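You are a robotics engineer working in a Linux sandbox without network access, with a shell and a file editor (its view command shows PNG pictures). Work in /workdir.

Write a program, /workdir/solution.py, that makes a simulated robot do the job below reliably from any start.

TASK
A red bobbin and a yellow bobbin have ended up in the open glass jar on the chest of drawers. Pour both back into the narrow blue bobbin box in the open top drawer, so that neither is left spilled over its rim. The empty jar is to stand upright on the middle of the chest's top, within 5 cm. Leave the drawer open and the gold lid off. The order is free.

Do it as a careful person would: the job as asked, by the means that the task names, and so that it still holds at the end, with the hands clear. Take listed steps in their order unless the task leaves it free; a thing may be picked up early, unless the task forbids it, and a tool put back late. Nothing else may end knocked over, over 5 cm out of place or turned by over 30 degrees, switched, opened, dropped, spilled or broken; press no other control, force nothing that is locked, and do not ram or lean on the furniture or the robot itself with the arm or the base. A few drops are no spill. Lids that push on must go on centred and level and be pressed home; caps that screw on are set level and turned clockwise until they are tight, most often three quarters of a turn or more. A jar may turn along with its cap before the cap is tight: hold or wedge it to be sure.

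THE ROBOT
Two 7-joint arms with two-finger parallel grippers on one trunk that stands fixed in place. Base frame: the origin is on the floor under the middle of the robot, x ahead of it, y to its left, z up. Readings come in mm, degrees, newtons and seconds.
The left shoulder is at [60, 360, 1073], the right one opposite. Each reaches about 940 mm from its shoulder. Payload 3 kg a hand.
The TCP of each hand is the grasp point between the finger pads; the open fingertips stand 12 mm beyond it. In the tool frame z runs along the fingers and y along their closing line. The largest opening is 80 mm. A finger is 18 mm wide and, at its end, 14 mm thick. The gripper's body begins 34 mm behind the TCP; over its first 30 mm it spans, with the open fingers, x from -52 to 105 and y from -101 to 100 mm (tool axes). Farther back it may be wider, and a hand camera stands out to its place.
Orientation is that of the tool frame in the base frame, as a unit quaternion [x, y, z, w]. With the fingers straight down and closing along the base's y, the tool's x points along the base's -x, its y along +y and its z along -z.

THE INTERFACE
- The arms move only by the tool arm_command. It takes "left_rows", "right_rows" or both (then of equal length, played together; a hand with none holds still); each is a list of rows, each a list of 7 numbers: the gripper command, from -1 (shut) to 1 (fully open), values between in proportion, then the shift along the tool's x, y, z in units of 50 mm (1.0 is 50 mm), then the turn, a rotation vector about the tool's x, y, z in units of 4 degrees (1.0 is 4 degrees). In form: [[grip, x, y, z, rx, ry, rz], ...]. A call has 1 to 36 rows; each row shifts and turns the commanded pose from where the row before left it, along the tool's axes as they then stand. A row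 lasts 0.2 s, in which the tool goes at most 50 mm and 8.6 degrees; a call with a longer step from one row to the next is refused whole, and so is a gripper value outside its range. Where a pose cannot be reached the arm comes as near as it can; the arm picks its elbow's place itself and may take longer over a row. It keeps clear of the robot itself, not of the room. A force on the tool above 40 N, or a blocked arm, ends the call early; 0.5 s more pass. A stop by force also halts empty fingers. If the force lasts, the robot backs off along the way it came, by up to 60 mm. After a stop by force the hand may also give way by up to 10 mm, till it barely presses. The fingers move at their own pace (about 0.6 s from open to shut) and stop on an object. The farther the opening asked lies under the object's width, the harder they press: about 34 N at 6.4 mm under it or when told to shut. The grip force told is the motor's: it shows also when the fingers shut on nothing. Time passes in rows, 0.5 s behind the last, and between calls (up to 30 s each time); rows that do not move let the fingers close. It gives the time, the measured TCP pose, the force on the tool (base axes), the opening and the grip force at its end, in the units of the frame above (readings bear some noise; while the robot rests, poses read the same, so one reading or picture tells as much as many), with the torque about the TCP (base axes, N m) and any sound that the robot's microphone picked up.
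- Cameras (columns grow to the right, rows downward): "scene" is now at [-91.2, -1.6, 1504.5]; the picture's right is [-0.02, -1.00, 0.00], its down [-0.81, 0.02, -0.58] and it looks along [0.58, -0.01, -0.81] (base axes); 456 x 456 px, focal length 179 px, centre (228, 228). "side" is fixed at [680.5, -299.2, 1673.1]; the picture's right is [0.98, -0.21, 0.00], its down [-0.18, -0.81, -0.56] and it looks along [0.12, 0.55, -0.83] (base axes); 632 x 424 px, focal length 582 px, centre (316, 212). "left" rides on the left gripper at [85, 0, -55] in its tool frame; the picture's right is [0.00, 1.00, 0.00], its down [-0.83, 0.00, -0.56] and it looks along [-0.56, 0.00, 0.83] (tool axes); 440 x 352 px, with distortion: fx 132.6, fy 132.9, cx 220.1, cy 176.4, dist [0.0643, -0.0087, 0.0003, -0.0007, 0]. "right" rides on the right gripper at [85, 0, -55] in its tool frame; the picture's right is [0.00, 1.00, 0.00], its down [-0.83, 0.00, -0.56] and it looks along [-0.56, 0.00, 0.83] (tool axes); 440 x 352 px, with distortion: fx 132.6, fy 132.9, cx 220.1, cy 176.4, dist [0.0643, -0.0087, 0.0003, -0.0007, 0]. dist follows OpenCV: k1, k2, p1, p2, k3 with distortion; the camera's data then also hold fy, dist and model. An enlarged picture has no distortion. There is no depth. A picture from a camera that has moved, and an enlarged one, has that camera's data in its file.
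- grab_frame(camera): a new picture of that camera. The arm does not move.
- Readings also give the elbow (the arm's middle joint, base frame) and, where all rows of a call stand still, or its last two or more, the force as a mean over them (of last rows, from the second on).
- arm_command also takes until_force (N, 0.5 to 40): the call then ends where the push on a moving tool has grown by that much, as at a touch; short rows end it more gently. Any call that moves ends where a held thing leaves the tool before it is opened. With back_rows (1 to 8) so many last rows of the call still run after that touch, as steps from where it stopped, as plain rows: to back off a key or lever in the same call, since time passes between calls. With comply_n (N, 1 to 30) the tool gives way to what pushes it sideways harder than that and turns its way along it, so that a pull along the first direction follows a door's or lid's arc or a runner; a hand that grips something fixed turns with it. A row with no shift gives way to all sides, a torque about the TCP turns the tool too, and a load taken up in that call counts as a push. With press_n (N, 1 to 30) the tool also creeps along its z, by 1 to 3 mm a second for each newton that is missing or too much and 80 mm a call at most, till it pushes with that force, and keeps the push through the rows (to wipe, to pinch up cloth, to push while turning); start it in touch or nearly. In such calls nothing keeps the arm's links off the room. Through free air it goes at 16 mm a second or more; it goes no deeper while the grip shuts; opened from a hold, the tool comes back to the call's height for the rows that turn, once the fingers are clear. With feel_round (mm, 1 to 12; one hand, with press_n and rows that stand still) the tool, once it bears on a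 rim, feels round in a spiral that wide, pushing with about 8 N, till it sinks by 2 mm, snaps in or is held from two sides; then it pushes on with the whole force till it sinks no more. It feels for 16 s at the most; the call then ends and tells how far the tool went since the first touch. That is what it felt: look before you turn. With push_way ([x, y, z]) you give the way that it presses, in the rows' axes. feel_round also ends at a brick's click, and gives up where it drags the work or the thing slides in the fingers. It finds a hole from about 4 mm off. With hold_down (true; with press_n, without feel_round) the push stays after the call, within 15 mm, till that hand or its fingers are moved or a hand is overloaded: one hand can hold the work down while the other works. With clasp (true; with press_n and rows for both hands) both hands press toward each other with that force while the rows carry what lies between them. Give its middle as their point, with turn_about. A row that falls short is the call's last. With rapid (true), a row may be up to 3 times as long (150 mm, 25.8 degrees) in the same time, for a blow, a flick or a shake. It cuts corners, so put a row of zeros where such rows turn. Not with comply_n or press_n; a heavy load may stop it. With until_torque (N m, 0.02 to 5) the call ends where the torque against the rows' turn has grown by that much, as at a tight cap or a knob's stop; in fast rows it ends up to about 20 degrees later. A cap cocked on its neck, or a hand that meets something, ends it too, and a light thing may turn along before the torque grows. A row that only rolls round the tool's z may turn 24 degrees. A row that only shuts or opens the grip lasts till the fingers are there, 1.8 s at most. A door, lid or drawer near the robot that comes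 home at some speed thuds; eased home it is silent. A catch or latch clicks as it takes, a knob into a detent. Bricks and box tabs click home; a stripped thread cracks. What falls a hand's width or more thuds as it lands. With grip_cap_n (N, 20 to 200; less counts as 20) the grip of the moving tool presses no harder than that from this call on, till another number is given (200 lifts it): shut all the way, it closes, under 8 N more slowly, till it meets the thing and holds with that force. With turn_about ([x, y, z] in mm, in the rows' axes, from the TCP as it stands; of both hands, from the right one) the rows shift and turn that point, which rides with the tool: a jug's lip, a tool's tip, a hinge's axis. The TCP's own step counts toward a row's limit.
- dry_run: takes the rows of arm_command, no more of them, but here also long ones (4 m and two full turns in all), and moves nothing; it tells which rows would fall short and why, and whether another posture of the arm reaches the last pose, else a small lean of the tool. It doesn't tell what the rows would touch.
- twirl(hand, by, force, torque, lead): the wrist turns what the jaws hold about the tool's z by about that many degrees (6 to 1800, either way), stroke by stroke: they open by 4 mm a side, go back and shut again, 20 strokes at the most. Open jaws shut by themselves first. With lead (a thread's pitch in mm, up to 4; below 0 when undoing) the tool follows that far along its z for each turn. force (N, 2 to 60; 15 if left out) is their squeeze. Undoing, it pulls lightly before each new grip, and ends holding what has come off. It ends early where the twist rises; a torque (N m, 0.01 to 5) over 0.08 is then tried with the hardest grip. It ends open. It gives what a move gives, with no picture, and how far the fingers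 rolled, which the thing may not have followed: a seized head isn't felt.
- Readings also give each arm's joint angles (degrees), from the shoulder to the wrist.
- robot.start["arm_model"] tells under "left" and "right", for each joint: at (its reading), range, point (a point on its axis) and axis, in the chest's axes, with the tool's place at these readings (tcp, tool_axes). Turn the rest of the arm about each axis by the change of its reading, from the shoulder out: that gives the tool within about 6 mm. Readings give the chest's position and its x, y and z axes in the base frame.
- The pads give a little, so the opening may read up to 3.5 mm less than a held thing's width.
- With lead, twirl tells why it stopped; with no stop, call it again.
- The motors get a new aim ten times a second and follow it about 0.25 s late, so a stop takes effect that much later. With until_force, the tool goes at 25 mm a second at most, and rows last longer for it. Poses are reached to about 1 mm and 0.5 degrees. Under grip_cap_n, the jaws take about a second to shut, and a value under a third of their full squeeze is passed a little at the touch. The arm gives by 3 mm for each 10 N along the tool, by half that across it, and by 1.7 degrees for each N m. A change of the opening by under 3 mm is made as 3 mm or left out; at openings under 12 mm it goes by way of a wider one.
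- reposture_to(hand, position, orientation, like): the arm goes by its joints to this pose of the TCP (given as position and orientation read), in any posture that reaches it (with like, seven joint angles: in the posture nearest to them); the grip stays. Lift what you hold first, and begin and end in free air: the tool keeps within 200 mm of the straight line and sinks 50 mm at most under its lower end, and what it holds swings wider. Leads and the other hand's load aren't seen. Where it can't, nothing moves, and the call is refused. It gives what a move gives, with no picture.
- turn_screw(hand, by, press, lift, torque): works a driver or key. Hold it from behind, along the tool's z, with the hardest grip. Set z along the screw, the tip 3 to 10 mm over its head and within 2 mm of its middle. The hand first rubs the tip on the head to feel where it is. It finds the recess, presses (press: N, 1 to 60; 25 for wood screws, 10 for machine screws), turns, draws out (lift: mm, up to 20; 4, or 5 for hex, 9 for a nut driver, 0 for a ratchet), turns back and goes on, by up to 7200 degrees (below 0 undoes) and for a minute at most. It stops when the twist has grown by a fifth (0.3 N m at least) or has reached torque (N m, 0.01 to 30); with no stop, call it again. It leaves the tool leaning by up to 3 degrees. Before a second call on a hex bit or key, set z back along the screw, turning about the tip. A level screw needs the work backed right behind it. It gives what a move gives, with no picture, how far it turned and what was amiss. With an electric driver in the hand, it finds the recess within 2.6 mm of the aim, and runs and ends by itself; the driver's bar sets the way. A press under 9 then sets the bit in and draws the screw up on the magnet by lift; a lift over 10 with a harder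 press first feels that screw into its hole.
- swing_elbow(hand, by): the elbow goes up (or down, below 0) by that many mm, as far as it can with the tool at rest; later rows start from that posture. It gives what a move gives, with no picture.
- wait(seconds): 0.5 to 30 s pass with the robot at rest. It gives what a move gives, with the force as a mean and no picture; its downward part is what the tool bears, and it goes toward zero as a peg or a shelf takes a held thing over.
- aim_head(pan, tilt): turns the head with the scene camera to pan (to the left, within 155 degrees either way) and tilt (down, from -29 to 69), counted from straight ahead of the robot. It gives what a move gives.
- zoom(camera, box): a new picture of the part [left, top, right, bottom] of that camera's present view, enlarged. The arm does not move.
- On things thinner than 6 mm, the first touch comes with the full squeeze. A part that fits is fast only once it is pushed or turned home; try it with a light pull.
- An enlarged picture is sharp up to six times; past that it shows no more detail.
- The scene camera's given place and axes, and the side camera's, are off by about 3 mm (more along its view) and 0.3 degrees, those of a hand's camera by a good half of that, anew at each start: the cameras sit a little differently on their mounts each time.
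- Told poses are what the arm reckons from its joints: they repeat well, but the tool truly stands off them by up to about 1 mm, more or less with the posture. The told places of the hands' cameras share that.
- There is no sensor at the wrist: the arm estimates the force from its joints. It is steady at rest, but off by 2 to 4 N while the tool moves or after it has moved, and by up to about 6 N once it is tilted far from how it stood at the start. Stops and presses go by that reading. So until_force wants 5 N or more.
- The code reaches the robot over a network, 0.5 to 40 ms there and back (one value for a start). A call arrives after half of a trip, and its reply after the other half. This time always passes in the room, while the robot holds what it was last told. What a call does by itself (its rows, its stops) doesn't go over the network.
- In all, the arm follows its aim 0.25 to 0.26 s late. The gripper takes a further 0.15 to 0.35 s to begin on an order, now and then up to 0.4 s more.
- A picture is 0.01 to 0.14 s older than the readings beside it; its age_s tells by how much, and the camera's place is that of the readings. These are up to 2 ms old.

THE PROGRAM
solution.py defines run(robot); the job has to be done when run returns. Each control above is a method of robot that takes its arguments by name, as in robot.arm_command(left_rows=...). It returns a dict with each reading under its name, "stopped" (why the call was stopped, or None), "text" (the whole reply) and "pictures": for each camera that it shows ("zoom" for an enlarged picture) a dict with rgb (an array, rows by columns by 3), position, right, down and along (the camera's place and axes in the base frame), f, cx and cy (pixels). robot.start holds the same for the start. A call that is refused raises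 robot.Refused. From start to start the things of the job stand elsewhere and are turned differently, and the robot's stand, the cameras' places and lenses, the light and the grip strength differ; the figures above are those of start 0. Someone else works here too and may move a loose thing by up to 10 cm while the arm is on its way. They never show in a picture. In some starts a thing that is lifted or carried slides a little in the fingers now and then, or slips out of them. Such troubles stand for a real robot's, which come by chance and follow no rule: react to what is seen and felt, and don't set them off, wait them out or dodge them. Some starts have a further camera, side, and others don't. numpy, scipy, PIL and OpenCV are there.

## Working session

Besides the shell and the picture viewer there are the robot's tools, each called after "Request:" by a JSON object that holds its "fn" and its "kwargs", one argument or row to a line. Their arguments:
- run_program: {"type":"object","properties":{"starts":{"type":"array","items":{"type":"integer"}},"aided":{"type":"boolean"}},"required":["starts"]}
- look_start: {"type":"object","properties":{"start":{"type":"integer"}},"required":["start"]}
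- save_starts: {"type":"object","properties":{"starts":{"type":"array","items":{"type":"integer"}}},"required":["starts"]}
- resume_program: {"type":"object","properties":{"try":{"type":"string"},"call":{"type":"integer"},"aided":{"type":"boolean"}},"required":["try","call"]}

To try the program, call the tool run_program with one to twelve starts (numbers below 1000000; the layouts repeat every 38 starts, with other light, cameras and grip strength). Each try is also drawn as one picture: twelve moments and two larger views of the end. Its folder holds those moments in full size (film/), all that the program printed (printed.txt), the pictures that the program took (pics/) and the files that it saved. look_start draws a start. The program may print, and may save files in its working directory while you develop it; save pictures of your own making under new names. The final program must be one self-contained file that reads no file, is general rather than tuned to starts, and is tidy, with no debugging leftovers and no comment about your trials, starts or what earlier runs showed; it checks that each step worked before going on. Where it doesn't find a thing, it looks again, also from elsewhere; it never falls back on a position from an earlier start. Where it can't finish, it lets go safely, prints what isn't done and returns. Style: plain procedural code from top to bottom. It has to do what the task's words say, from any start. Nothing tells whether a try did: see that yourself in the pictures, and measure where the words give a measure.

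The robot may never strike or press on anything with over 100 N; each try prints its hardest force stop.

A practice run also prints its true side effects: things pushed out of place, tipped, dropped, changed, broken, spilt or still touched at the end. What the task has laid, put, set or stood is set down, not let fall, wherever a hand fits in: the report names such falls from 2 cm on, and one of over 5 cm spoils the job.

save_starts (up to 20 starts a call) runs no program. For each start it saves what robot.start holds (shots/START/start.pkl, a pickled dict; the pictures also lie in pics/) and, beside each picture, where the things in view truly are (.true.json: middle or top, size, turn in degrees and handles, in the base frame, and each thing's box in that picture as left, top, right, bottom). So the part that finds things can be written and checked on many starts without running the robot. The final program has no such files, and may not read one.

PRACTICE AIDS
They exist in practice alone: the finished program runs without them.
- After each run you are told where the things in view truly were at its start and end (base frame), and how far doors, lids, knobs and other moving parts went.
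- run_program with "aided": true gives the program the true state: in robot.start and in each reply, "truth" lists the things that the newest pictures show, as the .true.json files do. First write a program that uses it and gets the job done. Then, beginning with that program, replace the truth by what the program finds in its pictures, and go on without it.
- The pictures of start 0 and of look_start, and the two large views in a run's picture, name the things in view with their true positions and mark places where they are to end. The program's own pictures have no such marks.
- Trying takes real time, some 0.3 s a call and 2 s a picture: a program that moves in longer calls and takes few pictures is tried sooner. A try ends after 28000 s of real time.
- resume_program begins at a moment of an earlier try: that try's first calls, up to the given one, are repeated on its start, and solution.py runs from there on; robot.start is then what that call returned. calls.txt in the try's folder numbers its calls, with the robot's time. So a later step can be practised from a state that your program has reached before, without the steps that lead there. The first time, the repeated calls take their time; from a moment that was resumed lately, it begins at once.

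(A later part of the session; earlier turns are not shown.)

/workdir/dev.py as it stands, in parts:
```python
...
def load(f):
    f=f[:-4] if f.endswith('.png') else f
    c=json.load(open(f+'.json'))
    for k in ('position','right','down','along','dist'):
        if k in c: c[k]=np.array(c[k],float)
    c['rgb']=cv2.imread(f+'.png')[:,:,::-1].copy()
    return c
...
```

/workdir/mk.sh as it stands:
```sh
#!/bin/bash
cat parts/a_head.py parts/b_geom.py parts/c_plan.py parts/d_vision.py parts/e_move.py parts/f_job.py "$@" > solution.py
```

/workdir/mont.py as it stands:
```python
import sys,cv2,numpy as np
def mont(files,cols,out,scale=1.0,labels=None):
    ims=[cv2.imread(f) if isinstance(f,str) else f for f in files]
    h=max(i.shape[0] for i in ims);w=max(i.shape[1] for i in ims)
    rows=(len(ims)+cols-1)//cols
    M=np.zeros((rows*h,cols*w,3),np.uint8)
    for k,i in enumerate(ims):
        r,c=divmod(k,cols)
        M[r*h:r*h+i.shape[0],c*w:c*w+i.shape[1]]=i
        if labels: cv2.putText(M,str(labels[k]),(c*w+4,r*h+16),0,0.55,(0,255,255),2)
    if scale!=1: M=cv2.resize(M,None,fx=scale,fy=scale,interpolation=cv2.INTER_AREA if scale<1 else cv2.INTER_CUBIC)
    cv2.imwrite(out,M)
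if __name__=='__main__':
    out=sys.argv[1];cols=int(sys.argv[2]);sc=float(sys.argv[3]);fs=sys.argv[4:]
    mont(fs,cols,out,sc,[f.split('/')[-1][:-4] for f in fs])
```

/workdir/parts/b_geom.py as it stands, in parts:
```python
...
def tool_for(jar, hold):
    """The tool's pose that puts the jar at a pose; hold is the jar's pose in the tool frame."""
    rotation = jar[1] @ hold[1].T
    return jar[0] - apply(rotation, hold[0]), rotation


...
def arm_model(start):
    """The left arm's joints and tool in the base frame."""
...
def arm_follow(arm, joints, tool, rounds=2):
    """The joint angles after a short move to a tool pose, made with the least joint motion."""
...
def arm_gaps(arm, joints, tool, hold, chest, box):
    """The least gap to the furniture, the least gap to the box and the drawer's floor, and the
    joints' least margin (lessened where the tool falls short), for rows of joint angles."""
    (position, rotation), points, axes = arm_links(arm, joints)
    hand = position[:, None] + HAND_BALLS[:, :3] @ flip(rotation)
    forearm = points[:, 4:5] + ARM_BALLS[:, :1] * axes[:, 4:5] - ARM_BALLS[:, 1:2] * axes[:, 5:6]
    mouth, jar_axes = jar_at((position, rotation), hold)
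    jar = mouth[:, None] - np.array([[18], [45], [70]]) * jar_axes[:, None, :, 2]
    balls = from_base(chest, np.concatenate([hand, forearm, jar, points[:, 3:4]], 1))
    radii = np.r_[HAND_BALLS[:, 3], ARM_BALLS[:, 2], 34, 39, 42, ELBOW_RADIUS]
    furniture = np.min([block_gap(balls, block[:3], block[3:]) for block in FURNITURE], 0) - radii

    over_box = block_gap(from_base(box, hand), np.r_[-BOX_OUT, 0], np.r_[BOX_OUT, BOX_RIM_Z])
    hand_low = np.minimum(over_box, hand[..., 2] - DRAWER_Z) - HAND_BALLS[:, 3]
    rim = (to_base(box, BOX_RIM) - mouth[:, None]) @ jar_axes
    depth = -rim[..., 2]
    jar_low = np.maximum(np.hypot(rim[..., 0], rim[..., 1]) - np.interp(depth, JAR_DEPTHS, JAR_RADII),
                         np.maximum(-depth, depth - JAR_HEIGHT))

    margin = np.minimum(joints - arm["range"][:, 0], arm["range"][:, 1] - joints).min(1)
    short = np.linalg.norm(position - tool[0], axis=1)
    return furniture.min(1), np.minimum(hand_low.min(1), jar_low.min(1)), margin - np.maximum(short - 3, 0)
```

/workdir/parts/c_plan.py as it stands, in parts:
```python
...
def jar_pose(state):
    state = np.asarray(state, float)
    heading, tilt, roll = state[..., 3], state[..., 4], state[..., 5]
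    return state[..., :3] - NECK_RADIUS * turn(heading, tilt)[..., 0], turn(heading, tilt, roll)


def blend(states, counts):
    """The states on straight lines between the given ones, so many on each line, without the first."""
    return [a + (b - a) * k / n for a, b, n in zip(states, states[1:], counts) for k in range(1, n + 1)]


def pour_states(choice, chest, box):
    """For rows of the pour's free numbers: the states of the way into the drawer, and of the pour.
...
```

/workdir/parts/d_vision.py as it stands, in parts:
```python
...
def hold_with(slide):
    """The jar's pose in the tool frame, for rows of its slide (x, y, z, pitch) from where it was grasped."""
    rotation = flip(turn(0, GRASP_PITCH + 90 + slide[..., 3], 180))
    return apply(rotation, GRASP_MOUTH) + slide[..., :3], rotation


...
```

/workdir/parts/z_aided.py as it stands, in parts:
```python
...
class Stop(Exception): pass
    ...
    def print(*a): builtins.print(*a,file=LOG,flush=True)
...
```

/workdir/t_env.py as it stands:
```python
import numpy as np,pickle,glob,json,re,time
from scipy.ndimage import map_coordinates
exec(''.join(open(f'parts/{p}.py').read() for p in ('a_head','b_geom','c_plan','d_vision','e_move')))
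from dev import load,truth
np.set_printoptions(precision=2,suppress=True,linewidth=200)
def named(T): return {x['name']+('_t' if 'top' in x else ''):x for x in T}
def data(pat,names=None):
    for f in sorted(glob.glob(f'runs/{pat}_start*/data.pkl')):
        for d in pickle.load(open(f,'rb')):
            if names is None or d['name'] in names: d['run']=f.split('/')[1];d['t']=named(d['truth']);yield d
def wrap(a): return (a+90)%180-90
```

View /workdir/v/m.png

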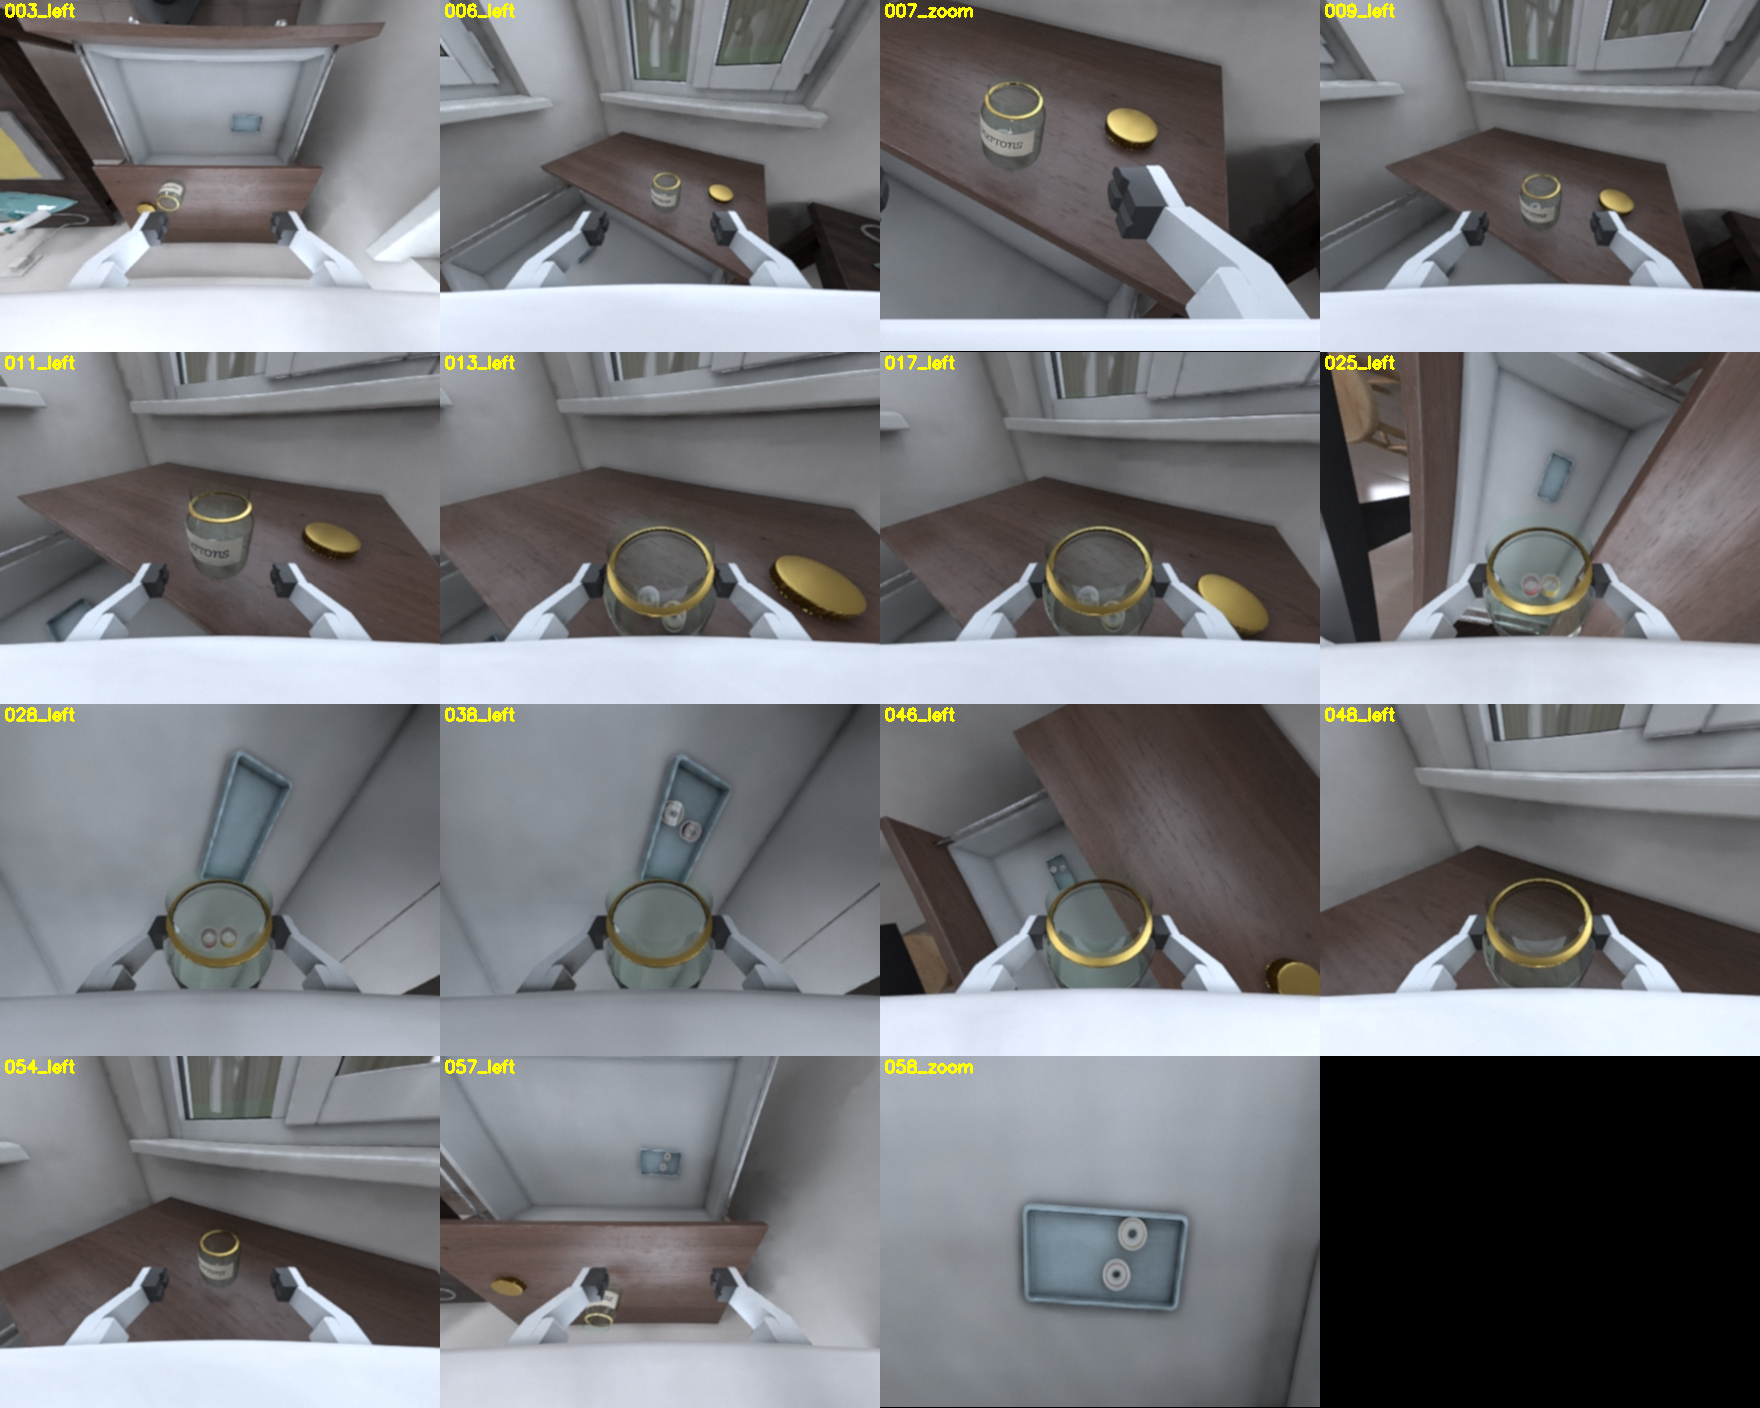

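Request:
{"fn": "run_program", "kwargs": {
  "starts": [24,25,26,27,28,29,30,31,32,33,34,35]
}}

```text
start 24: the program ran to its end; ended at 113 s after 47 calls; force stops 0; side effects: none; picture: runs/011_start24/film.png
truly, at the start (base frame, mm): button jar middle [717.0, 150.0, 896.0], turned -90.0 degrees; bobbin box top [560.0, 419.0, 638.0], turned -96.0 degrees; cloth chest top top [848.0, 270.0, 850.0], turned -90.0 degrees; thread bobbin middle [717.0, 163.0, 860.0], turned -90.0 degrees; bobbin box middle [560.0, 419.0, 643.0], turned -96.0 degrees; thread bobbin middle [717.0, 137.0, 860.0], turned -90.0 degrees
truly, at the end (base frame, mm): button jar middle [845.0, 267.0, 896.0], turned -90.0 degrees; bobbin box top [560.0, 419.0, 638.0], turned -95.0 degrees; cloth chest top top [848.0, 270.0, 850.0], turned -90.0 degrees; thread bobbin middle [563.0, 381.0, 645.0], turned -129.0 degrees; bobbin box middle [560.0, 419.0, 643.0], turned -95.0 degrees; thread bobbin middle [548.0, 403.0, 645.0], turned 171.0 degrees; top cloth chest drawer middle [472.0, 270.0, 684.0], slid to 310.0 (shut 0.0, open 313.0)
truly, parts that move: top cloth chest drawer slides from 0 (shut) to 313 (open) mm: 310 at the start, 310 to 310 on the way, 310 at the end; middle cloth chest drawer slides from 0 (shut) to 313 (open) mm: 0 at the start, 0 to 0 on the way, 0 at the end
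bobbins 2 True True

start 25: the program ran to its end; ended at 104 s after 46 calls; force stops 0; side effects: none; picture: runs/011_start25/film.png
truly, at the start (base frame, mm): button jar middle [750.0, 71.0, 896.0], turned -90.0 degrees; bobbin box top [532.0, 389.0, 638.0], turned 157.0 degrees; cloth chest top top [848.0, 270.0, 850.0], turned -90.0 degrees; thread bobbin middle [750.0, 84.0, 860.0], turned -90.0 degrees; bobbin box middle [532.0, 389.0, 643.0], turned 157.0 degrees; thread bobbin middle [750.0, 58.0, 860.0], turned -90.0 degrees
truly, at the end (base frame, mm): button jar middle [852.0, 264.0, 896.0], turned -90.0 degrees; bobbin box top [532.0, 389.0, 638.0], turned 157.0 degrees; cloth chest top top [848.0, 270.0, 850.0], turned -90.0 degrees; thread bobbin middle [547.0, 401.0, 645.0], turned 44.0 degrees; bobbin box middle [532.0, 389.0, 643.0], turned 157.0 degrees; thread bobbin middle [527.0, 385.0, 649.0], turned 42.0 degrees; top cloth chest drawer middle [473.0, 270.0, 684.0], slid to 310.0 (shut 0.0, open 313.0)
truly, parts that move: top cloth chest drawer slides from 0 (shut) to 313 (open) mm: 310 at the start, 310 to 310 on the way, 310 at the end; middle cloth chest drawer slides from 0 (shut) to 313 (open) mm: 0 at the start, 0 to 0 on the way, 0 at the end
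bobbins 2 True True

start 26: the program ran to its end; ended at 103 s after 48 calls; force stops 0; side effects: none; picture: runs/011_start26/film.png
truly, at the start (base frame, mm): button jar middle [700.0, 134.0, 896.0], turned -90.0 degrees; bobbin box top [576.0, 344.0, 638.0], turned -104.0 degrees; cloth chest top top [798.0, 320.0, 850.0], turned -90.0 degrees; thread bobbin middle [700.0, 147.0, 860.0], turned -90.0 degrees; bobbin box middle [576.0, 344.0, 643.0], turned -104.0 degrees; thread bobbin middle [700.0, 121.0, 860.0], turned -90.0 degrees
truly, at the end (base frame, mm): button jar middle [798.0, 323.0, 896.0], turned -90.0 degrees; bobbin box top [576.0, 344.0, 638.0], turned -104.0 degrees; cloth chest top top [798.0, 320.0, 850.0], turned -90.0 degrees; thread bobbin middle [580.0, 352.0, 661.0], turned -88.0 degrees; bobbin box middle [576.0, 344.0, 643.0], turned -104.0 degrees; thread bobbin middle [575.0, 359.0, 645.0], turned -119.0 degrees; top cloth chest drawer middle [423.0, 320.0, 684.0], slid to 310.0 (shut 0.0, open 313.0); jar lid middle [800.0, 14.0, 857.0], turned -90.0 degrees
truly, parts that move: top cloth chest drawer slides from 0 (shut) to 313 (open) mm: 310 at the start, 310 to 310 on the way, 310 at the end; middle cloth chest drawer slides from 0 (shut) to 313 (open) mm: 0 at the start, 0 to 0 on the way, 0 at the end
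bobbins 1 True True

start 27: the program ran to its end; ended at 105 s after 52 calls; force stops 0; side effects: none; picture: runs/011_start27/film.png
truly, at the start (base frame, mm): button jar middle [800.0, 95.0, 896.0], turned -90.0 degrees; bobbin box top [548.0, 366.0, 638.0], turned -26.0 degrees; cloth chest top top [898.0, 270.0, 850.0], turned -90.0 degrees; thread bobbin middle [800.0, 108.0, 860.0], turned -90.0 degrees; bobbin box middle [548.0, 366.0, 643.0], turned -26.0 degrees; thread bobbin middle [800.0, 82.0, 860.0], turned -90.0 degrees
truly, at the end (base frame, mm): button jar middle [900.0, 272.0, 896.0], turned -90.0 degrees; bobbin box top [548.0, 366.0, 638.0], turned -26.0 degrees; cloth chest top top [898.0, 270.0, 850.0], turned -90.0 degrees; thread bobbin middle [551.0, 372.0, 650.0], turned 39.0 degrees; bobbin box middle [548.0, 366.0, 643.0], turned -26.0 degrees; thread bobbin middle [548.0, 384.0, 650.0], turned 37.0 degrees; top cloth chest drawer middle [523.0, 270.0, 684.0], slid to 310.0 (shut 0.0, open 313.0)
truly, parts that move: top cloth chest drawer slides from 0 (shut) to 313 (open) mm: 310 at the start, 310 to 310 on the way, 310 at the end; middle cloth chest drawer slides from 0 (shut) to 313 (open) mm: 0 at the start, 0 to 0 on the way, 0 at the end
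bobbins 1 True True

start 28: the program ran to its end; ended at 108 s after 45 calls; force stops 0; side effects: none; picture: runs/011_start28/film.png
truly, at the start (base frame, mm): button jar middle [640.0, 200.0, 896.0], turned -90.0 degrees; bobbin box top [443.0, 470.0, 638.0], turned 25.0 degrees; cloth chest top top [798.0, 320.0, 850.0], turned -90.0 degrees; thread bobbin middle [640.0, 213.0, 860.0], turned -90.0 degrees; bobbin box middle [443.0, 470.0, 643.0], turned 25.0 degrees; thread bobbin middle [640.0, 187.0, 860.0], turned -90.0 degrees; creased cotton piece middle [578.0, -419.0, 773.0], its own corners [[473.0, -287.0, 774.0], [467.0, -530.0, 783.0], [667.0, -544.0, 774.0], [677.0, -301.0, 773.0]], 100% lying open; pressing board middle [575.0, -415.0, 766.0], turned -90.0 degrees; second window handle middle [344.0, 829.0, 1424.0], turned to 0.0 degrees (shut 0.0, open 90.0)
truly, at the end (base frame, mm): button jar middle [800.0, 323.0, 896.0], turned -90.0 degrees; bobbin box top [443.0, 470.0, 638.0], turned 25.0 degrees; cloth chest top top [798.0, 320.0, 850.0], turned -90.0 degrees; thread bobbin middle [454.0, 460.0, 645.0], turned 169.0 degrees; bobbin box middle [443.0, 470.0, 643.0], turned 25.0 degrees; thread bobbin middle [437.0, 474.0, 649.0], turned 153.0 degrees; top cloth chest drawer middle [422.0, 320.0, 684.0], slid to 310.0 (shut 0.0, open 313.0)
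truly, parts that move: second window handle turns from 0 (shut) to 90 (open) degrees: 0 at the start, 0 to 0 on the way, 0 at the end; top cloth chest drawer slides from 0 (shut) to 313 (open) mm: 310 at the start, 310 to 310 on the way, 310 at the end; middle cloth chest drawer slides from 0 (shut) to 313 (open) mm: 0 at the start, 0 to 0 on the way, 0 at the end
bobbins 2 True True

start 29: the program ran to its end; ended at 105 s after 46 calls; force stops 0; side effects: none; picture: runs/011_start29/film.png
truly, at the start (base frame, mm): button jar middle [700.0, 142.0, 896.0], turned -90.0 degrees; bobbin box top [508.0, 353.0, 638.0], turned -165.0 degrees; cloth chest top top [798.0, 320.0, 850.0], turned -90.0 degrees; thread bobbin middle [700.0, 155.0, 860.0], turned -90.0 degrees; bobbin box middle [508.0, 353.0, 643.0], turned -165.0 degrees; thread bobbin middle [700.0, 129.0, 860.0], turned -90.0 degrees; jar lid middle [800.0, 22.0, 857.0], turned -90.0 degrees
truly, at the end (base frame, mm): button jar middle [798.0, 317.0, 896.0], turned -90.0 degrees; bobbin box top [508.0, 353.0, 638.0], turned -165.0 degrees; cloth chest top top [798.0, 320.0, 850.0], turned -90.0 degrees; thread bobbin middle [500.0, 363.0, 645.0], turned 59.0 degrees; bobbin box middle [508.0, 353.0, 643.0], turned -165.0 degrees; thread bobbin middle [520.0, 356.0, 645.0], turned 60.0 degrees; top cloth chest drawer middle [422.0, 320.0, 684.0], slid to 310.0 (shut 0.0, open 313.0); jar lid middle [800.0, 22.0, 857.0], turned -90.0 degrees
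truly, parts that move: top cloth chest drawer slides from 0 (shut) to 313 (open) mm: 310 at the start, 310 to 310 on the way, 310 at the end; middle cloth chest drawer slides from 0 (shut) to 313 (open) mm: 0 at the start, 0 to 0 on the way, 0 at the end
bobbins 2 True True

start 30: the program ran to its end; ended at 103 s after 48 calls; force stops 0; side effects: none; picture: runs/011_start30/film.png
truly, at the start (base frame, mm): button jar middle [740.0, 150.0, 896.0], turned -90.0 degrees; bobbin box top [504.0, 304.0, 638.0], turned -119.0 degrees; cloth chest top top [798.0, 270.0, 850.0], turned -90.0 degrees; thread bobbin middle [740.0, 163.0, 860.0], turned -90.0 degrees; bobbin box middle [504.0, 304.0, 643.0], turned -119.0 degrees; thread bobbin middle [740.0, 137.0, 860.0], turned -90.0 degrees
truly, at the end (base frame, mm): button jar middle [800.0, 273.0, 896.0], turned -87.0 degrees; bobbin box top [504.0, 304.0, 638.0], turned -119.0 degrees; cloth chest top top [798.0, 270.0, 850.0], turned -90.0 degrees; thread bobbin middle [503.0, 311.0, 650.0], turned -7.0 degrees; bobbin box middle [504.0, 304.0, 643.0], turned -119.0 degrees; thread bobbin middle [495.0, 287.0, 645.0], turned 103.0 degrees; top cloth chest drawer middle [423.0, 270.0, 684.0], slid to 310.0 (shut 0.0, open 313.0); jar lid middle [840.0, 30.0, 857.0], turned -90.0 degrees
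truly, parts that move: top cloth chest drawer slides from 0 (shut) to 313 (open) mm: 310 at the start, 310 to 310 on the way, 310 at the end; middle cloth chest drawer slides from 0 (shut) to 313 (open) mm: 0 at the start, 0 to 0 on the way, 0 at the end
bobbins 2 True True

start 31: the program ran to its end; ended at 139 s after 62 calls; force stops 0; side effects: none; picture: runs/011_start31/film.png
truly, at the start (base frame, mm): button jar middle [700.0, 150.0, 896.0], turned -90.0 degrees; bobbin box top [552.0, 303.0, 638.0], turned 126.0 degrees; cloth chest top top [848.0, 270.0, 850.0], turned -90.0 degrees; thread bobbin middle [700.0, 163.0, 860.0], turned -90.0 degrees; bobbin box middle [552.0, 303.0, 643.0], turned 126.0 degrees; thread bobbin middle [700.0, 137.0, 860.0], turned -90.0 degrees
truly, at the end (base frame, mm): button jar middle [850.0, 267.0, 896.0], turned -90.0 degrees; bobbin box top [552.0, 303.0, 638.0], turned 126.0 degrees; cloth chest top top [848.0, 270.0, 850.0], turned -90.0 degrees; thread bobbin middle [549.0, 316.0, 645.0], turned 1.0 degrees; bobbin box middle [552.0, 303.0, 643.0], turned 126.0 degrees; thread bobbin middle [547.0, 340.0, 645.0], turned -10.0 degrees; top cloth chest drawer middle [473.0, 270.0, 684.0], slid to 310.0 (shut 0.0, open 313.0); jar lid middle [800.0, 30.0, 857.0], turned -90.0 degrees
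truly, parts that move: top cloth chest drawer slides from 0 (shut) to 313 (open) mm: 310 at the start, 310 to 310 on the way, 310 at the end; middle cloth chest drawer slides from 0 (shut) to 313 (open) mm: 0 at the start, 0 to 0 on the way, 0 at the end
Setback: stopped in row 4 (left hand): the held thing left the tool; the commanded pose is now the measured one
bobbins 2 True True

start 32: the program ran to its end; ended at 178 s after 84 calls; force stops 0; side effects: none; picture: runs/011_start32/film.png
truly, at the start (base frame, mm): button jar middle [701.0, 200.0, 896.0], turned -90.0 degrees; bobbin box top [622.0, 382.0, 638.0], turned -3.0 degrees; cloth chest top top [848.0, 320.0, 850.0], turned -90.0 degrees; thread bobbin middle [701.0, 213.0, 860.0], turned -90.0 degrees; bobbin box middle [622.0, 382.0, 643.0], turned -3.0 degrees
truly, at the end (base frame, mm): button jar middle [853.0, 324.0, 896.0], turned -82.0 degrees; bobbin box top [621.0, 382.0, 638.0], turned -3.0 degrees; cloth chest top top [848.0, 320.0, 850.0], turned -90.0 degrees; thread bobbin middle [596.0, 372.0, 645.0], turned -104.0 degrees; bobbin box middle [621.0, 382.0, 643.0], turned -3.0 degrees; thread bobbin middle [581.0, 402.0, 645.0], turned -108.0 degrees; jar lid middle [801.0, 80.0, 857.0], turned -90.0 degrees; top cloth chest drawer middle [471.0, 320.0, 684.0], slid to 311.3 (shut 0.0, open 313.0)
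truly, parts that move: top cloth chest drawer slides from 0 (shut) to 313 (open) mm: 310 at the start, 310 to 311.6 on the way, 311.3 at the end; middle cloth chest drawer slides from 0 (shut) to 313 (open) mm: 0 at the start, 0 to 0 on the way, 0 at the end
Setback: stopped in row 11 (left hand): the arm was blocked; the commanded pose is now the measured one
bobbins 2 True True

start 33: the program ran to its end; ended at 101 s after 48 calls; force stops 0; side effects: none; picture: runs/011_start33/film.png
truly, at the start (base frame, mm): button jar middle [800.0, 83.0, 896.0], turned -90.0 degrees; bobbin box top [642.0, 311.0, 638.0], turned -102.0 degrees; cloth chest top top [898.0, 270.0, 850.0], turned -90.0 degrees; thread bobbin middle [800.0, 96.0, 860.0], turned -90.0 degrees; bobbin box middle [642.0, 311.0, 643.0], turned -102.0 degrees; thread bobbin middle [800.0, 70.0, 860.0], turned -90.0 degrees; jar lid middle [900.0, -37.0, 857.0], turned -90.0 degrees
truly, at the end (base frame, mm): button jar middle [901.0, 270.0, 896.0], turned -90.0 degrees; bobbin box top [642.0, 311.0, 638.0], turned -102.0 degrees; cloth chest top top [898.0, 270.0, 850.0], turned -90.0 degrees; thread bobbin middle [658.0, 338.0, 645.0], turned -158.0 degrees; bobbin box middle [642.0, 311.0, 643.0], turned -102.0 degrees; thread bobbin middle [636.0, 317.0, 645.0], turned 112.0 degrees; top cloth chest drawer middle [522.0, 270.0, 684.0], slid to 310.0 (shut 0.0, open 313.0); jar lid middle [900.0, -37.0, 857.0], turned -90.0 degrees
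truly, parts that move: top cloth chest drawer slides from 0 (shut) to 313 (open) mm: 310 at the start, 310 to 310 on the way, 310 at the end; middle cloth chest drawer slides from 0 (shut) to 313 (open) mm: 0 at the start, 0 to 0 on the way, 0 at the end
bobbins 2 True True

start 34: the program ran to its end; ended at 101 s after 46 calls; force stops 0; side effects: none; picture: runs/011_start34/film.png
truly, at the start (base frame, mm): button jar middle [700.0, 145.0, 896.0], turned -90.0 degrees; bobbin box top [454.0, 403.0, 638.0], turned -71.0 degrees; cloth chest top top [798.0, 320.0, 850.0], turned -90.0 degrees; thread bobbin middle [700.0, 158.0, 860.0], turned -90.0 degrees; bobbin box middle [454.0, 403.0, 643.0], turned -71.0 degrees; thread bobbin middle [700.0, 132.0, 860.0], turned -90.0 degrees; jar lid middle [800.0, 25.0, 857.0], turned -90.0 degrees; top cloth chest drawer middle [422.0, 320.0, 684.0], slid to 310.0 (shut 0.0, open 313.0)
truly, at the end (base frame, mm): button jar middle [798.0, 319.0, 896.0], turned -90.0 degrees; bobbin box top [454.0, 403.0, 638.0], turned -71.0 degrees; cloth chest top top [798.0, 320.0, 850.0], turned -90.0 degrees; thread bobbin middle [426.0, 432.0, 650.0], turned 116.0 degrees; bobbin box middle [454.0, 403.0, 643.0], turned -71.0 degrees; thread bobbin middle [450.0, 403.0, 645.0], turned 32.0 degrees; top cloth chest drawer middle [422.0, 320.0, 684.0], slid to 310.0 (shut 0.0, open 313.0)
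truly, parts that move: top cloth chest drawer slides from 0 (shut) to 313 (open) mm: 310 at the start, 310 to 310 on the way, 310 at the end; middle cloth chest drawer slides from 0 (shut) to 313 (open) mm: 0 at the start, 0 to 0 on the way, 0 at the end
bobbins 2 True True

start 35: the program ran to its end; ended at 99 s after 46 calls; force stops 0; side effects: none; picture: runs/011_start35/film.png
truly, at the start (base frame, mm): button jar middle [691.0, 150.0, 896.0], turned -90.0 degrees; bobbin box top [574.0, 329.0, 638.0], turned -110.0 degrees; cloth chest top top [848.0, 270.0, 850.0], turned -90.0 degrees; bobbin box middle [574.0, 329.0, 643.0], turned -110.0 degrees; thread bobbin middle [691.0, 137.0, 860.0], turned -90.0 degrees; jar lid middle [791.0, 30.0, 857.0], turned -90.0 degrees
truly, at the end (base frame, mm): button jar middle [844.0, 270.0, 896.0], turned -91.0 degrees; bobbin box top [574.0, 329.0, 638.0], turned -111.0 degrees; cloth chest top top [848.0, 270.0, 850.0], turned -90.0 degrees; thread bobbin middle [570.0, 333.0, 645.0], turned -127.0 degrees; bobbin box middle [574.0, 329.0, 643.0], turned -111.0 degrees; thread bobbin middle [579.0, 351.0, 650.0], turned -111.0 degrees; top cloth chest drawer middle [472.0, 270.0, 684.0], slid to 310.0 (shut 0.0, open 313.0); jar lid middle [791.0, 30.0, 857.0], turned -90.0 degrees
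truly, parts that move: top cloth chest drawer slides from 0 (shut) to 313 (open) mm: 310 at the start, 310 to 310 on the way, 310 at the end; middle cloth chest drawer slides from 0 (shut) to 313 (open) mm: 0 at the start, 0 to 0 on the way, 0 at the end
bobbins 2 True True
```

```bash
cd /workdir && sed -n 3,6p runs/011_start32/log.txt | cut -c1-250; sed -n 18,45p runs/011_start32/log.txt | cut -c1-250; grep plan_pour runs/011_start32/log.txt runs/011_start26/log.txt | cut -c1-270; grep -h warm_spots runs/011_start*/log.txt | grep 648; python3 mont.py v/m.png 4 0.8 $(for s in 24 25 26 27 28 29 30 31 32 33 34 35; do ls runs/011_start$s/pics/*zoom.png | tail -1; done)
```

```text
find_chest (array([850.6, 325.4,   0.2]), 0.52) 0.3s
find_box (array([625.6, 385.2,  -3.3]), 0.63) 1.0s
plan_pour (array([128.2, -42. ,   2.8, -17. , -13.8,   2.4, -13.7, 651.3,   5.2,   2.2,  71.2,   0.6]), array([15.6,  4.9, 12.1]), array([19.2, 54.4, 54.4, 19.4])) 110.7s
    30.2 None [ 589.9   69.8 1040.5] [ 52.8  14.7  -6.8 124.5 -96.7  76.8 -40.4] [-3.3, -1.1, 1.3] 80.0 []
    44.9 None [720.8 264.5 961.3] [ 35.   35.8 -31.6  88.1  11.1  69.  -49.7] [-0.2, -0.4, -1.9] 71.4 []
    46.0 None [720.6 263.7 962. ] [ 47.3  42.2 -48.7  87.7  23.7  71.3 -56.7] [-0.5, -0.1, -0.1] 71.4 []
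    47.3 None [720.8 264.3 961.1] [ 56.6  54.  -66.   86.1  39.9  77.9 -65. ] [-0.1, -0.1, -2.5] 71.4 []
    48.8 None [566.7 335.2 960.1] [ 84.8  40.8 -85.4 126.1  36.3  63.3 -74.4] [-1.8, -1.6, -1.8] 71.4 []
find_slide (array([ 1.3, -0.2, -1.5, -1.5]), 0.72) 0.1s
find_box (array([623.3, 383.7,  -2.6]), 0.51) 0.1s
plan_pour (array([128.8, -43.1,   2.9, -17.4, -13.5,   0.3, -14.1, 650.8,   6. ,   9.4,  80.7,   0.6]), array([16.6,  4.7, 12.9]), array([18.9, 53.7, 54.9, 17.7])) 3.2s
    55.0 stopped in row 11 (left hand): the arm was blocked; the commanded pose is now the measured one [551.3 335.5 751. ] [ 46.1  47.1 -19.8 134.3  68.7 -24.6 -88.4] [-2.3, 0.3, -1.6] 71.4 ['the left wrist leant on something, up to 61 N', 'hardest 
    58.9 None [719.3 262.5 960.5] [ 56.4  53.8 -65.4  85.6  38.6  78.3 -63.2] [0.2, 0.7, -1.5] 71.5 ['hardest press of base, trunk or arm so far: 31 N', 'stops so far: 1']
    60.2 None [719.4 261.9 960.2] [ 45.2  41.3 -45.4  87.   20.2  71.8 -53.6] [-2.2, -0.8, -2.3] 71.5 ['hardest press of base, trunk or arm so far: 31 N', 'stops so far: 1']
    61.4 None [719.  262.5 960. ] [ 31.7  34.9 -26.8  87.8   7.1  69.5 -46.2] [-0.9, 0.0, -0.6] 71.5 ['hardest press of base, trunk or arm so far: 31 N', 'stops so far: 1']
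    62.6 None [719.5 263.  960.7] [ 17.2  32.5  -8.4  87.6  -4.1  69.5 -39.7] [-1.2, 0.2, -2.0] 71.5 ['hardest press of base, trunk or arm so far: 31 N', 'stops so far: 1']
    66.0 None [664.3 254.2 982.4] [ 27.   15.8  -8.9 116.4 -52.7  52.1 -65.9] [-1.2, 0.2, -0.4] 71.4 ['hardest press of base, trunk or arm so far: 31 N', 'stops so far: 1']
find_slide (array([-2.6, -1.1, -1.5, -0.5]), 0.72) 0.3s
    68.6 None [847.9 323.1 951.4] [  27.7   44.1  -23.1   93.2 -121.5   45.3  -26.3] [-4.6, 0.7, -0.1] 71.4 ['hardest press of base, trunk or arm so far: 31 N', 'stops so far: 1']
find_slide (array([-3. , -1.1, -0.8,  0.5]), 0.68) 0.1s
    69.9 None [848.3 322.8 918.7] [  27.    47.6  -22.2   91.5 -120.5   45.8  -25.2] [-3.2, 0.0, -0.1] 71.4 ['hardest press of base, trunk or arm so far: 31 N', 'stops so far: 1']
    72.8 None [848.  322.3 913.4] [  27.    48.2  -22.    91.2 -120.3   46.   -25.1] [-2.7, -0.7, 1.0] 80.0 ['hardest press of base, trunk or arm so far: 31 N', 'stops so far: 1']
    75.5 None [757.4 271.1 993.6] [  37.    27.4  -22.7  113.3 -118.3   52.7  -29.2] [-3.7, -1.0, 0.9] 80.0 ['hardest press of base, trunk or arm so far: 31 N', 'stops so far: 1']
find_jar (array([850.6, 324.2]), 0.34) 0.1s
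    77.1 None [757.6 271.  993.6] [  37.    27.5  -22.7  113.3 -118.3   52.8  -29.2] [-3.3, -0.6, 0.6] 80.0 ['hardest press of base, trunk or arm so far: 31 N', 'stops so far: 1']
    80.6 None [ 559.9  299.6 1150.4] [  5.7 -10.2   1.2 118.3   0.1  71.9   6.8] [-1.0, 2.8, 0.4] 80.0 ['hardest press of base, trunk or arm so far: 31 N', 'stops so far: 1']
find_chest (array([851.1, 324.8,   0.2]), 0.52) 0.1s
find_box (array([623.5, 385.8,  -3.2]), 0.65) 0.3s
plan_pour (array([127.9, -41.3,   3.2, -17.1, -14.3,   2. , -13.9, 651.5,   4.7,   2.1,  73. ,   0.6]), array([17.1,  4.9, 12.7]), array([18.7, 54.8, 54.2, 19.1])) 19.5s
    103.1 None [ 589.7   69.7 1040.3] [ 52.6  14.6  -6.6 124.5 -96.7  76.6 -40.5] [-3.4, 0.8, -0.2] 80.0 ['hardest press of base, trunk or arm so far: 31 N', 'stops so far: 1']
find_jar (array([851.1, 325.4]), 0.24) 0.2s
find_jar (array([850.3, 323. ]), 0.24) 0.1s
runs/011_start32/log.txt:plan_pour (array([128.2, -42. ,   2.8, -17. , -13.8,   2.4, -13.7, 651.3,   5.2,   2.2,  71.2,   0.6]), array([15.6,  4.9, 12.1]), array([19.2, 54.4, 54.4, 19.4])) 110.7s
runs/011_start32/log.txt:plan_pour (array([128.8, -43.1,   2.9, -17.4, -13.5,   0.3, -14.1, 650.8,   6. ,   9.4,  80.7,   0.6]), array([16.6,  4.7, 12.9]), array([18.9, 53.7, 54.9, 17.7])) 3.2s
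runs/011_start32/log.txt:plan_pour (array([127.9, -41.3,   3.2, -17.1, -14.3,   2. , -13.9, 651.5,   4.7,   2.1,  73. ,   0.6]), array([17.1,  4.9, 12.7]), array([18.7, 54.8, 54.2, 19.1])) 19.5s
runs/011_start32/log.txt:plan_pour (array([128. , -41.5,   3.4, -17.1, -13.7,   1.4, -13.6, 651.2,   5.3,   4.2,  71.5,   0.6]), array([17.4,  4.9, 11.4]), array([19.3, 54.3, 54.1, 18.5])) 3.1s
runs/011_start32/log.txt:plan_pour (array([128.8, -40.9,   5. , -16.5, -13.6,   3. , -13.7, 651.4,   5.3,   1.9,  70.8,   0.6]), array([16.2,  5. , 13.1]), array([19.3, 54.5, 54.7, 19.5])) 3.1s
runs/011_start26/log.txt:plan_pour (array([ 68.6, -40.4, -61.6, -29.8,  12.4, -41.9,  12.2, 654.8,   1.9,  18.1,  20.2,   0.7]), array([13.4,  4.9,  9.6]), array([15.6, 83.5, 95.6, 12. ])) 105.7s
runs/011_start26/log.txt:plan_pour (array([ 71.4, -40.6, -55.6, -23.9,  12.3, -41.6,  12.2, 657.1,   1.3,  16.9,  23.1,   0.7]), array([13.3,  4.8,  9.7]), array([15.3, 77.1, 94.9, 17.7])) 5.5s
runs/011_start26/log.txt:plan_pour (array([ 69.7, -39.7, -59. , -27.4,  12.1, -40.7,  12.2, 656.1,   1.1,  18.8,  21.9,   0.7]), array([12.2,  4.8, 10.4]), array([15.7, 80.9, 94.3, 13.4])) 4.4s
warm_spots [(array([548.5, 402.1, 648. ]), 0.83), (array([562.6, 380.7, 648. ]), 0.76)] 0.0s
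warm_spots [(array([548.2, 401.7, 648. ]), 0.83), (array([529.1, 384.8, 648. ]), 0.81)] 0.0s
warm_spots [(array([582.9, 355.1, 648. ]), 0.9), (array([572. , 365.1, 648. ]), 0.4)] 0.0s
warm_spots [(array([551.5, 382.2, 648. ]), 0.98), (array([555.6, 370.2, 648. ]), 0.29)] 0.0s
warm_spots [(array([454.8, 459.8, 648. ]), 0.83), (array([439.1, 474.5, 648. ]), 0.81)] 0.0s
warm_spots [(array([520.7, 354.1, 648. ]), 0.84), (array([501.2, 361.4, 648. ]), 0.79)] 0.0s
warm_spots [(array([503.1, 310.5, 648. ]), 0.81), (array([495.3, 286.2, 648. ]), 0.78)] 0.0s
warm_spots [(array([545.7, 339.1, 648. ]), 0.81), (array([547.6, 314.5, 648. ]), 0.79)] 0.0s
warm_spots [(array([579.6, 404. , 648. ]), 0.77), (array([595.9, 373.1, 648. ]), 0.74)] 0.0s
warm_spots [(array([656.9, 336.9, 648. ]), 0.74), (array([634.7, 315.2, 648. ]), 0.73)] 0.0s
warm_spots [(array([452.3, 401. , 648. ]), 0.83), (array([427.9, 430.5, 648. ]), 0.78)] 0.0s
warm_spots [(array([576.8, 349.7, 648. ]), 0.81), (array([565.8, 331.4, 648. ]), 0.73)] 0.0s
```

View /workdir/v/m.png

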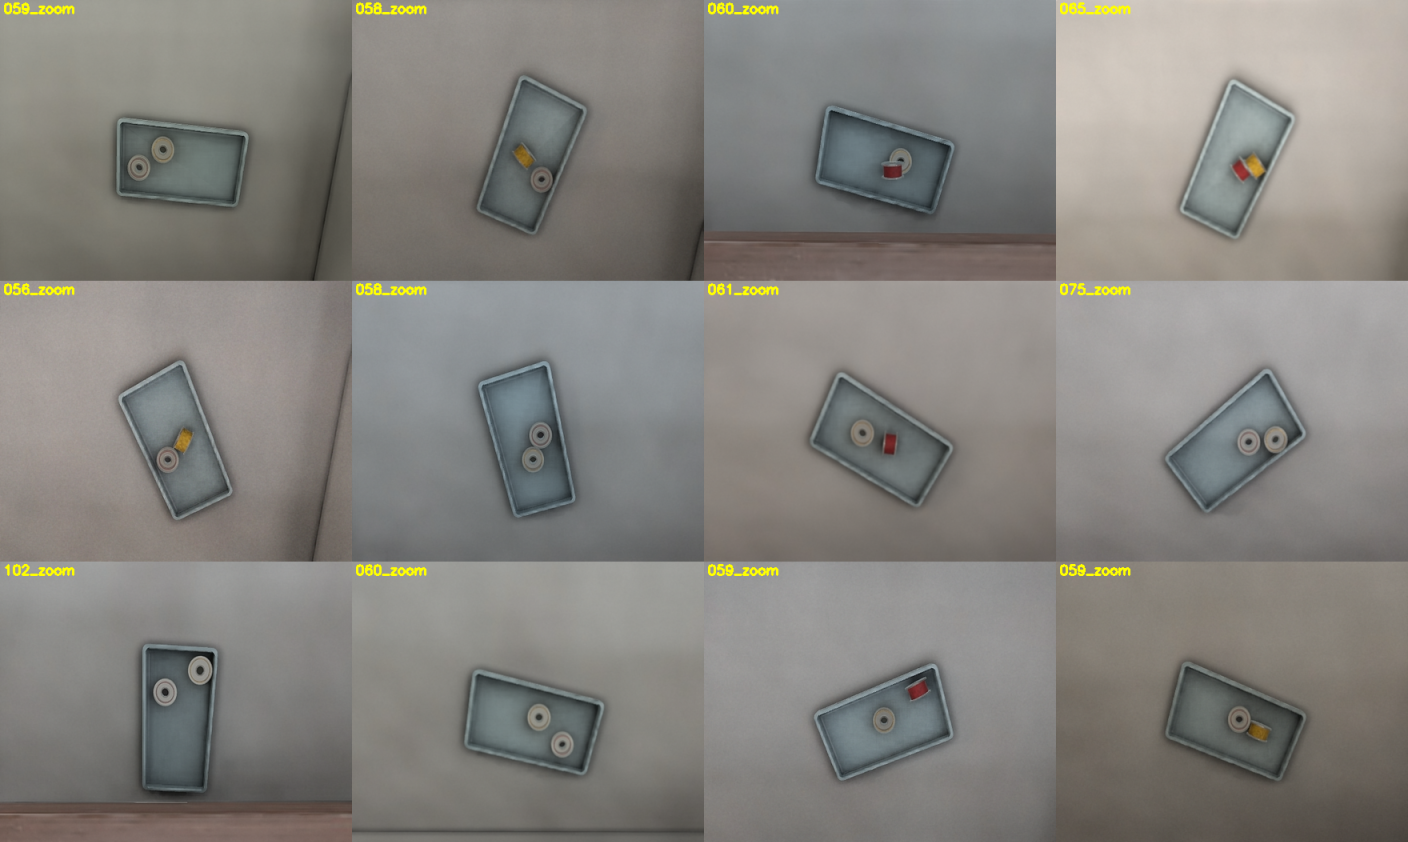

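```bash
cd /workdir && cat > t_j.py <<'E'
from t_env import *
import sys
np.set_printoptions(precision=0)
def parse(l): return [np.array(x.split(','),float) for x in re.findall(r'array\(\[([^\]]*)\]\)',l)]
for f in sorted(sum([glob.glob(f'runs/{a}/log.txt') for a in sys.argv[1:]],[])):
    s=int(re.findall(r'start(\d+)',f)[0]);arm=arm_model(pickle.load(open(f'shots/{s%38}/start.pkl','rb')))
    L=open(f).read().split('\n');n=0
    for i,l in enumerate(L):
        if l.startswith('find_chest'): chest=parse(l)[0];n=0
        if l.startswith('find_box'): box=parse(l)[0]
        if l.startswith('find_slide'): hold=hold_with(parse(l)[0])
        if l.startswith('plan_pour'):
            n+=1
            if n==2:
                c=parse(l)[0][None];way,pour=pour_states(c,chest,box)
                J=lambda l:np.array(re.findall(r'\[([^\]]*)\]',l)[1].split(),float)
                prev=[x for x in L[:i] if x.startswith('    ')][-1];nxt=[x for x in L[i:] if x.startswith('    ')]
                q=J(prev)[None];Q=[]
                for st in blend(way[1:]+pour,[12,6,2,2,4,2]):
                    q=arm_follow(arm,q,tool_for(jar_pose(st),hold),3);Q.append(q[0])
                Q=np.array(Q)
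                print(s,'high',J(prev),'low pred',Q[11],'real-pred',J(nxt[0])-Q[11],'min j6 %.0f'%Q[:,5].min(),'| 134:',J(nxt[2])-Q[25] if len(nxt)>2 else '')
E
python3 t_j.py '01[01]_*'; python3 -c "
from t_env import *
print(arm_model(pickle.load(open('shots/0/start.pkl','rb')))['range'])"
```

```text
23 high [ 84.  48. -87. 126.  43.  62. -98.] low pred [  60.   56.  -45.  127.  104.   22. -141.] real-pred [ 1.  0. -1.  0. -1.  1.  1.] min j6 22 | 134: [ 1.  1. -0. -0.  0.  1.  1.]
24 high [ 69.  41. -91. 129.  51.  72.  16.] low pred [ 45.  52. -51. 133. 111.  45. -27.] real-pred [ 0.  1. -0. -0.  0.  1.  0.] min j6 -18 | 134: [ 0. -0. -0.  0. -1.  1.  2.]
25 high [ 94.  42. -94. 134.  38.  64. -73.] low pred [  59.   46.  -46.  136.   77.   35. -104.] real-pred [ 0.  0. -0. -0.  0.  0.  1.] min j6 35 | 134: [-1.  0.  0. -0.  0.  1. -2.]
26 high [ 105.   59.  -96.  138.   57.   64. -139.] low pred [  85.   66.  -56.  143.  154.   54. -201.] real-pred [ 3.  5. -1.  0.  1.  2.  4.] min j6 40 | 134: [ 3.  3. -1.  0.  5.  2.  2.]
27 high [ 97.  36. -93. 134.  33.  61. -68.] low pred [ 51.  49. -46. 125.  62.  51. -86.] real-pred [ 1.  1. -1. -0.  1.  1. -1.] min j6 49 | 134: [ 1.  0. -1.  0. -0.  1. -1.]
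28 high [  82.   36. -108.  145.   40.   67.   -7.] low pred [ 43.  48. -48. 141.  64.  32. -13.] real-pred [ 1.  1. -1. -0.  1.  1. -1.] min j6 -17 | 134: [ 1.  0. -0.  1. -2.  1.  3.]
29 high [  93.   62. -100.  137.   57.   83.  -46.] low pred [ 54.  59. -58. 133.  94.  81. -76.] real-pred [ 1.  0. -1.  0.  0.  0.  0.] min j6 76 | 134: [ 2.  1. -0.  0.  1. -0.  1.]
30 high [ 113.   64.  -98.  141.   58.   69. -122.] low pred [  99.   71.  -58.  143.  132.   45. -162.] real-pred [ 1.  1. -0.  0.  0.  1.  1.] min j6 44 | 134: [ 1.  1. -2. -1. -3. -0.  3.]
31 high [103.  46. -92. 132.  42.  63. -90.] low pred [  76.   55.  -46.  131.  110.   21. -135.] real-pred [ 1.  1. -1.  0.  0.  1.  0.] min j6 21 | 134: [ 1. -0. -0.  0.  1. -1. -1.]
32 high [ 85.  41. -85. 126.  36.  63. -74.] low pred [ 39.  53. -12. 133.  61. -36. -81.] real-pred [ 7. -6. -7.  1.  8. 11. -7.] min j6 -44 | 134: [ 94. -25. -74. -33.  76.  96. -22.]
32 high [ 86.  41. -87. 127.  38.  63. -75.] low pred [  78.   74.  -48.  123.  134.    6. -131.] real-pred [ 1.  1. -1.  0. -1.  1.  3.] min j6 -1 | 134: [-0. -0. -0. -0. -1. -0.  1.]
33 high [  93.   51.  -85.  124.   47.   60. -118.] low pred [  74.   62.  -51.  126.  145.   35. -193.] real-pred [ 3.  3. -2.  1. -0.  2.  3.] min j6 24 | 134: [ 2.  1. -1.  0.  2.  1.  1.]
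34 high [ 110.   44. -105.  146.   36.   62.  -79.] low pred [ 55.  43. -48. 139.  65.  47. -99.] real-pred [ 1.  1. -1. -0.  1.  1. -1.] min j6 46 | 134: [ 1.  1. -1. -0. -0.  1.  1.]
35 high [ 104.   44.  -93.  136.   42.   58. -106.] low pred [  75.   56.  -48.  133.  139.   27. -180.] real-pred [ 3.  2. -2.  1. -0.  2.  3.] min j6 17 | 134: [ 3.  1. -2.  0.  2. -1.  2.]
[[-164.  164.]
 [ -99.   99.]
 [-164.  164.]
 [   6.  174.]
 [-164.  164.]
 [ -33.  179.]
 [-209.  119.]]
```

```bash
cd /workdir && cat t_p2.py; python3 - <<'E'
s=open('parts/b_geom.py').read()
s=s.replace('''    margin = np.minimum(joints - arm["range"][:, 0], arm["range"][:, 1] - joints).min(1)
''','''    # A straight wrist counts as a limit: near it the forearm may swing round to either side.
    margin = np.c_[joints - arm["range"][:, 0], arm["range"][:, 1] - joints, joints[:, 5]].min(1)
''')
open('parts/b_geom.py','w').write(s)
E
cp v/plans.pkl v/plans_old.pkl
```

```text
from t_env import *
import sys,multiprocessing as mp
def one(s):
    st=pickle.load(open(f'shots/{s}/start.pkl','rb'));arm=arm_model(st);t=truth(s);hold=hold_with(np.zeros(4))
    chest=np.r_[t['cloth chest top_t']['top'][:2],0];box=np.r_[t['bobbin box']['centre'][:2],t['bobbin box']['yaw']]
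    t0=time.time();x=plan_pour(arm,hold,chest,box);g=pour_gaps(x[None],arm,hold,chest,box).ravel()
    return s,x,re.sub(' +',' ',f"{s} rel {wrap(x[0]-box[2]):.0f} {x[:-1].round().astype(int)} {x[-1]:.1f} gaps {g.round()} land {np.ravel(landing(x[None],box)).round()} {time.time()-t0:.0f}s")
if __name__=='__main__':
    with mp.Pool(2) as P:
        R=P.map(one,list(map(int,sys.argv[1:])) or range(38))
    for r in R: print(r[2])
    pickle.dump({r[0]:r[1] for r in R},open('v/plans.pkl','wb'))
```

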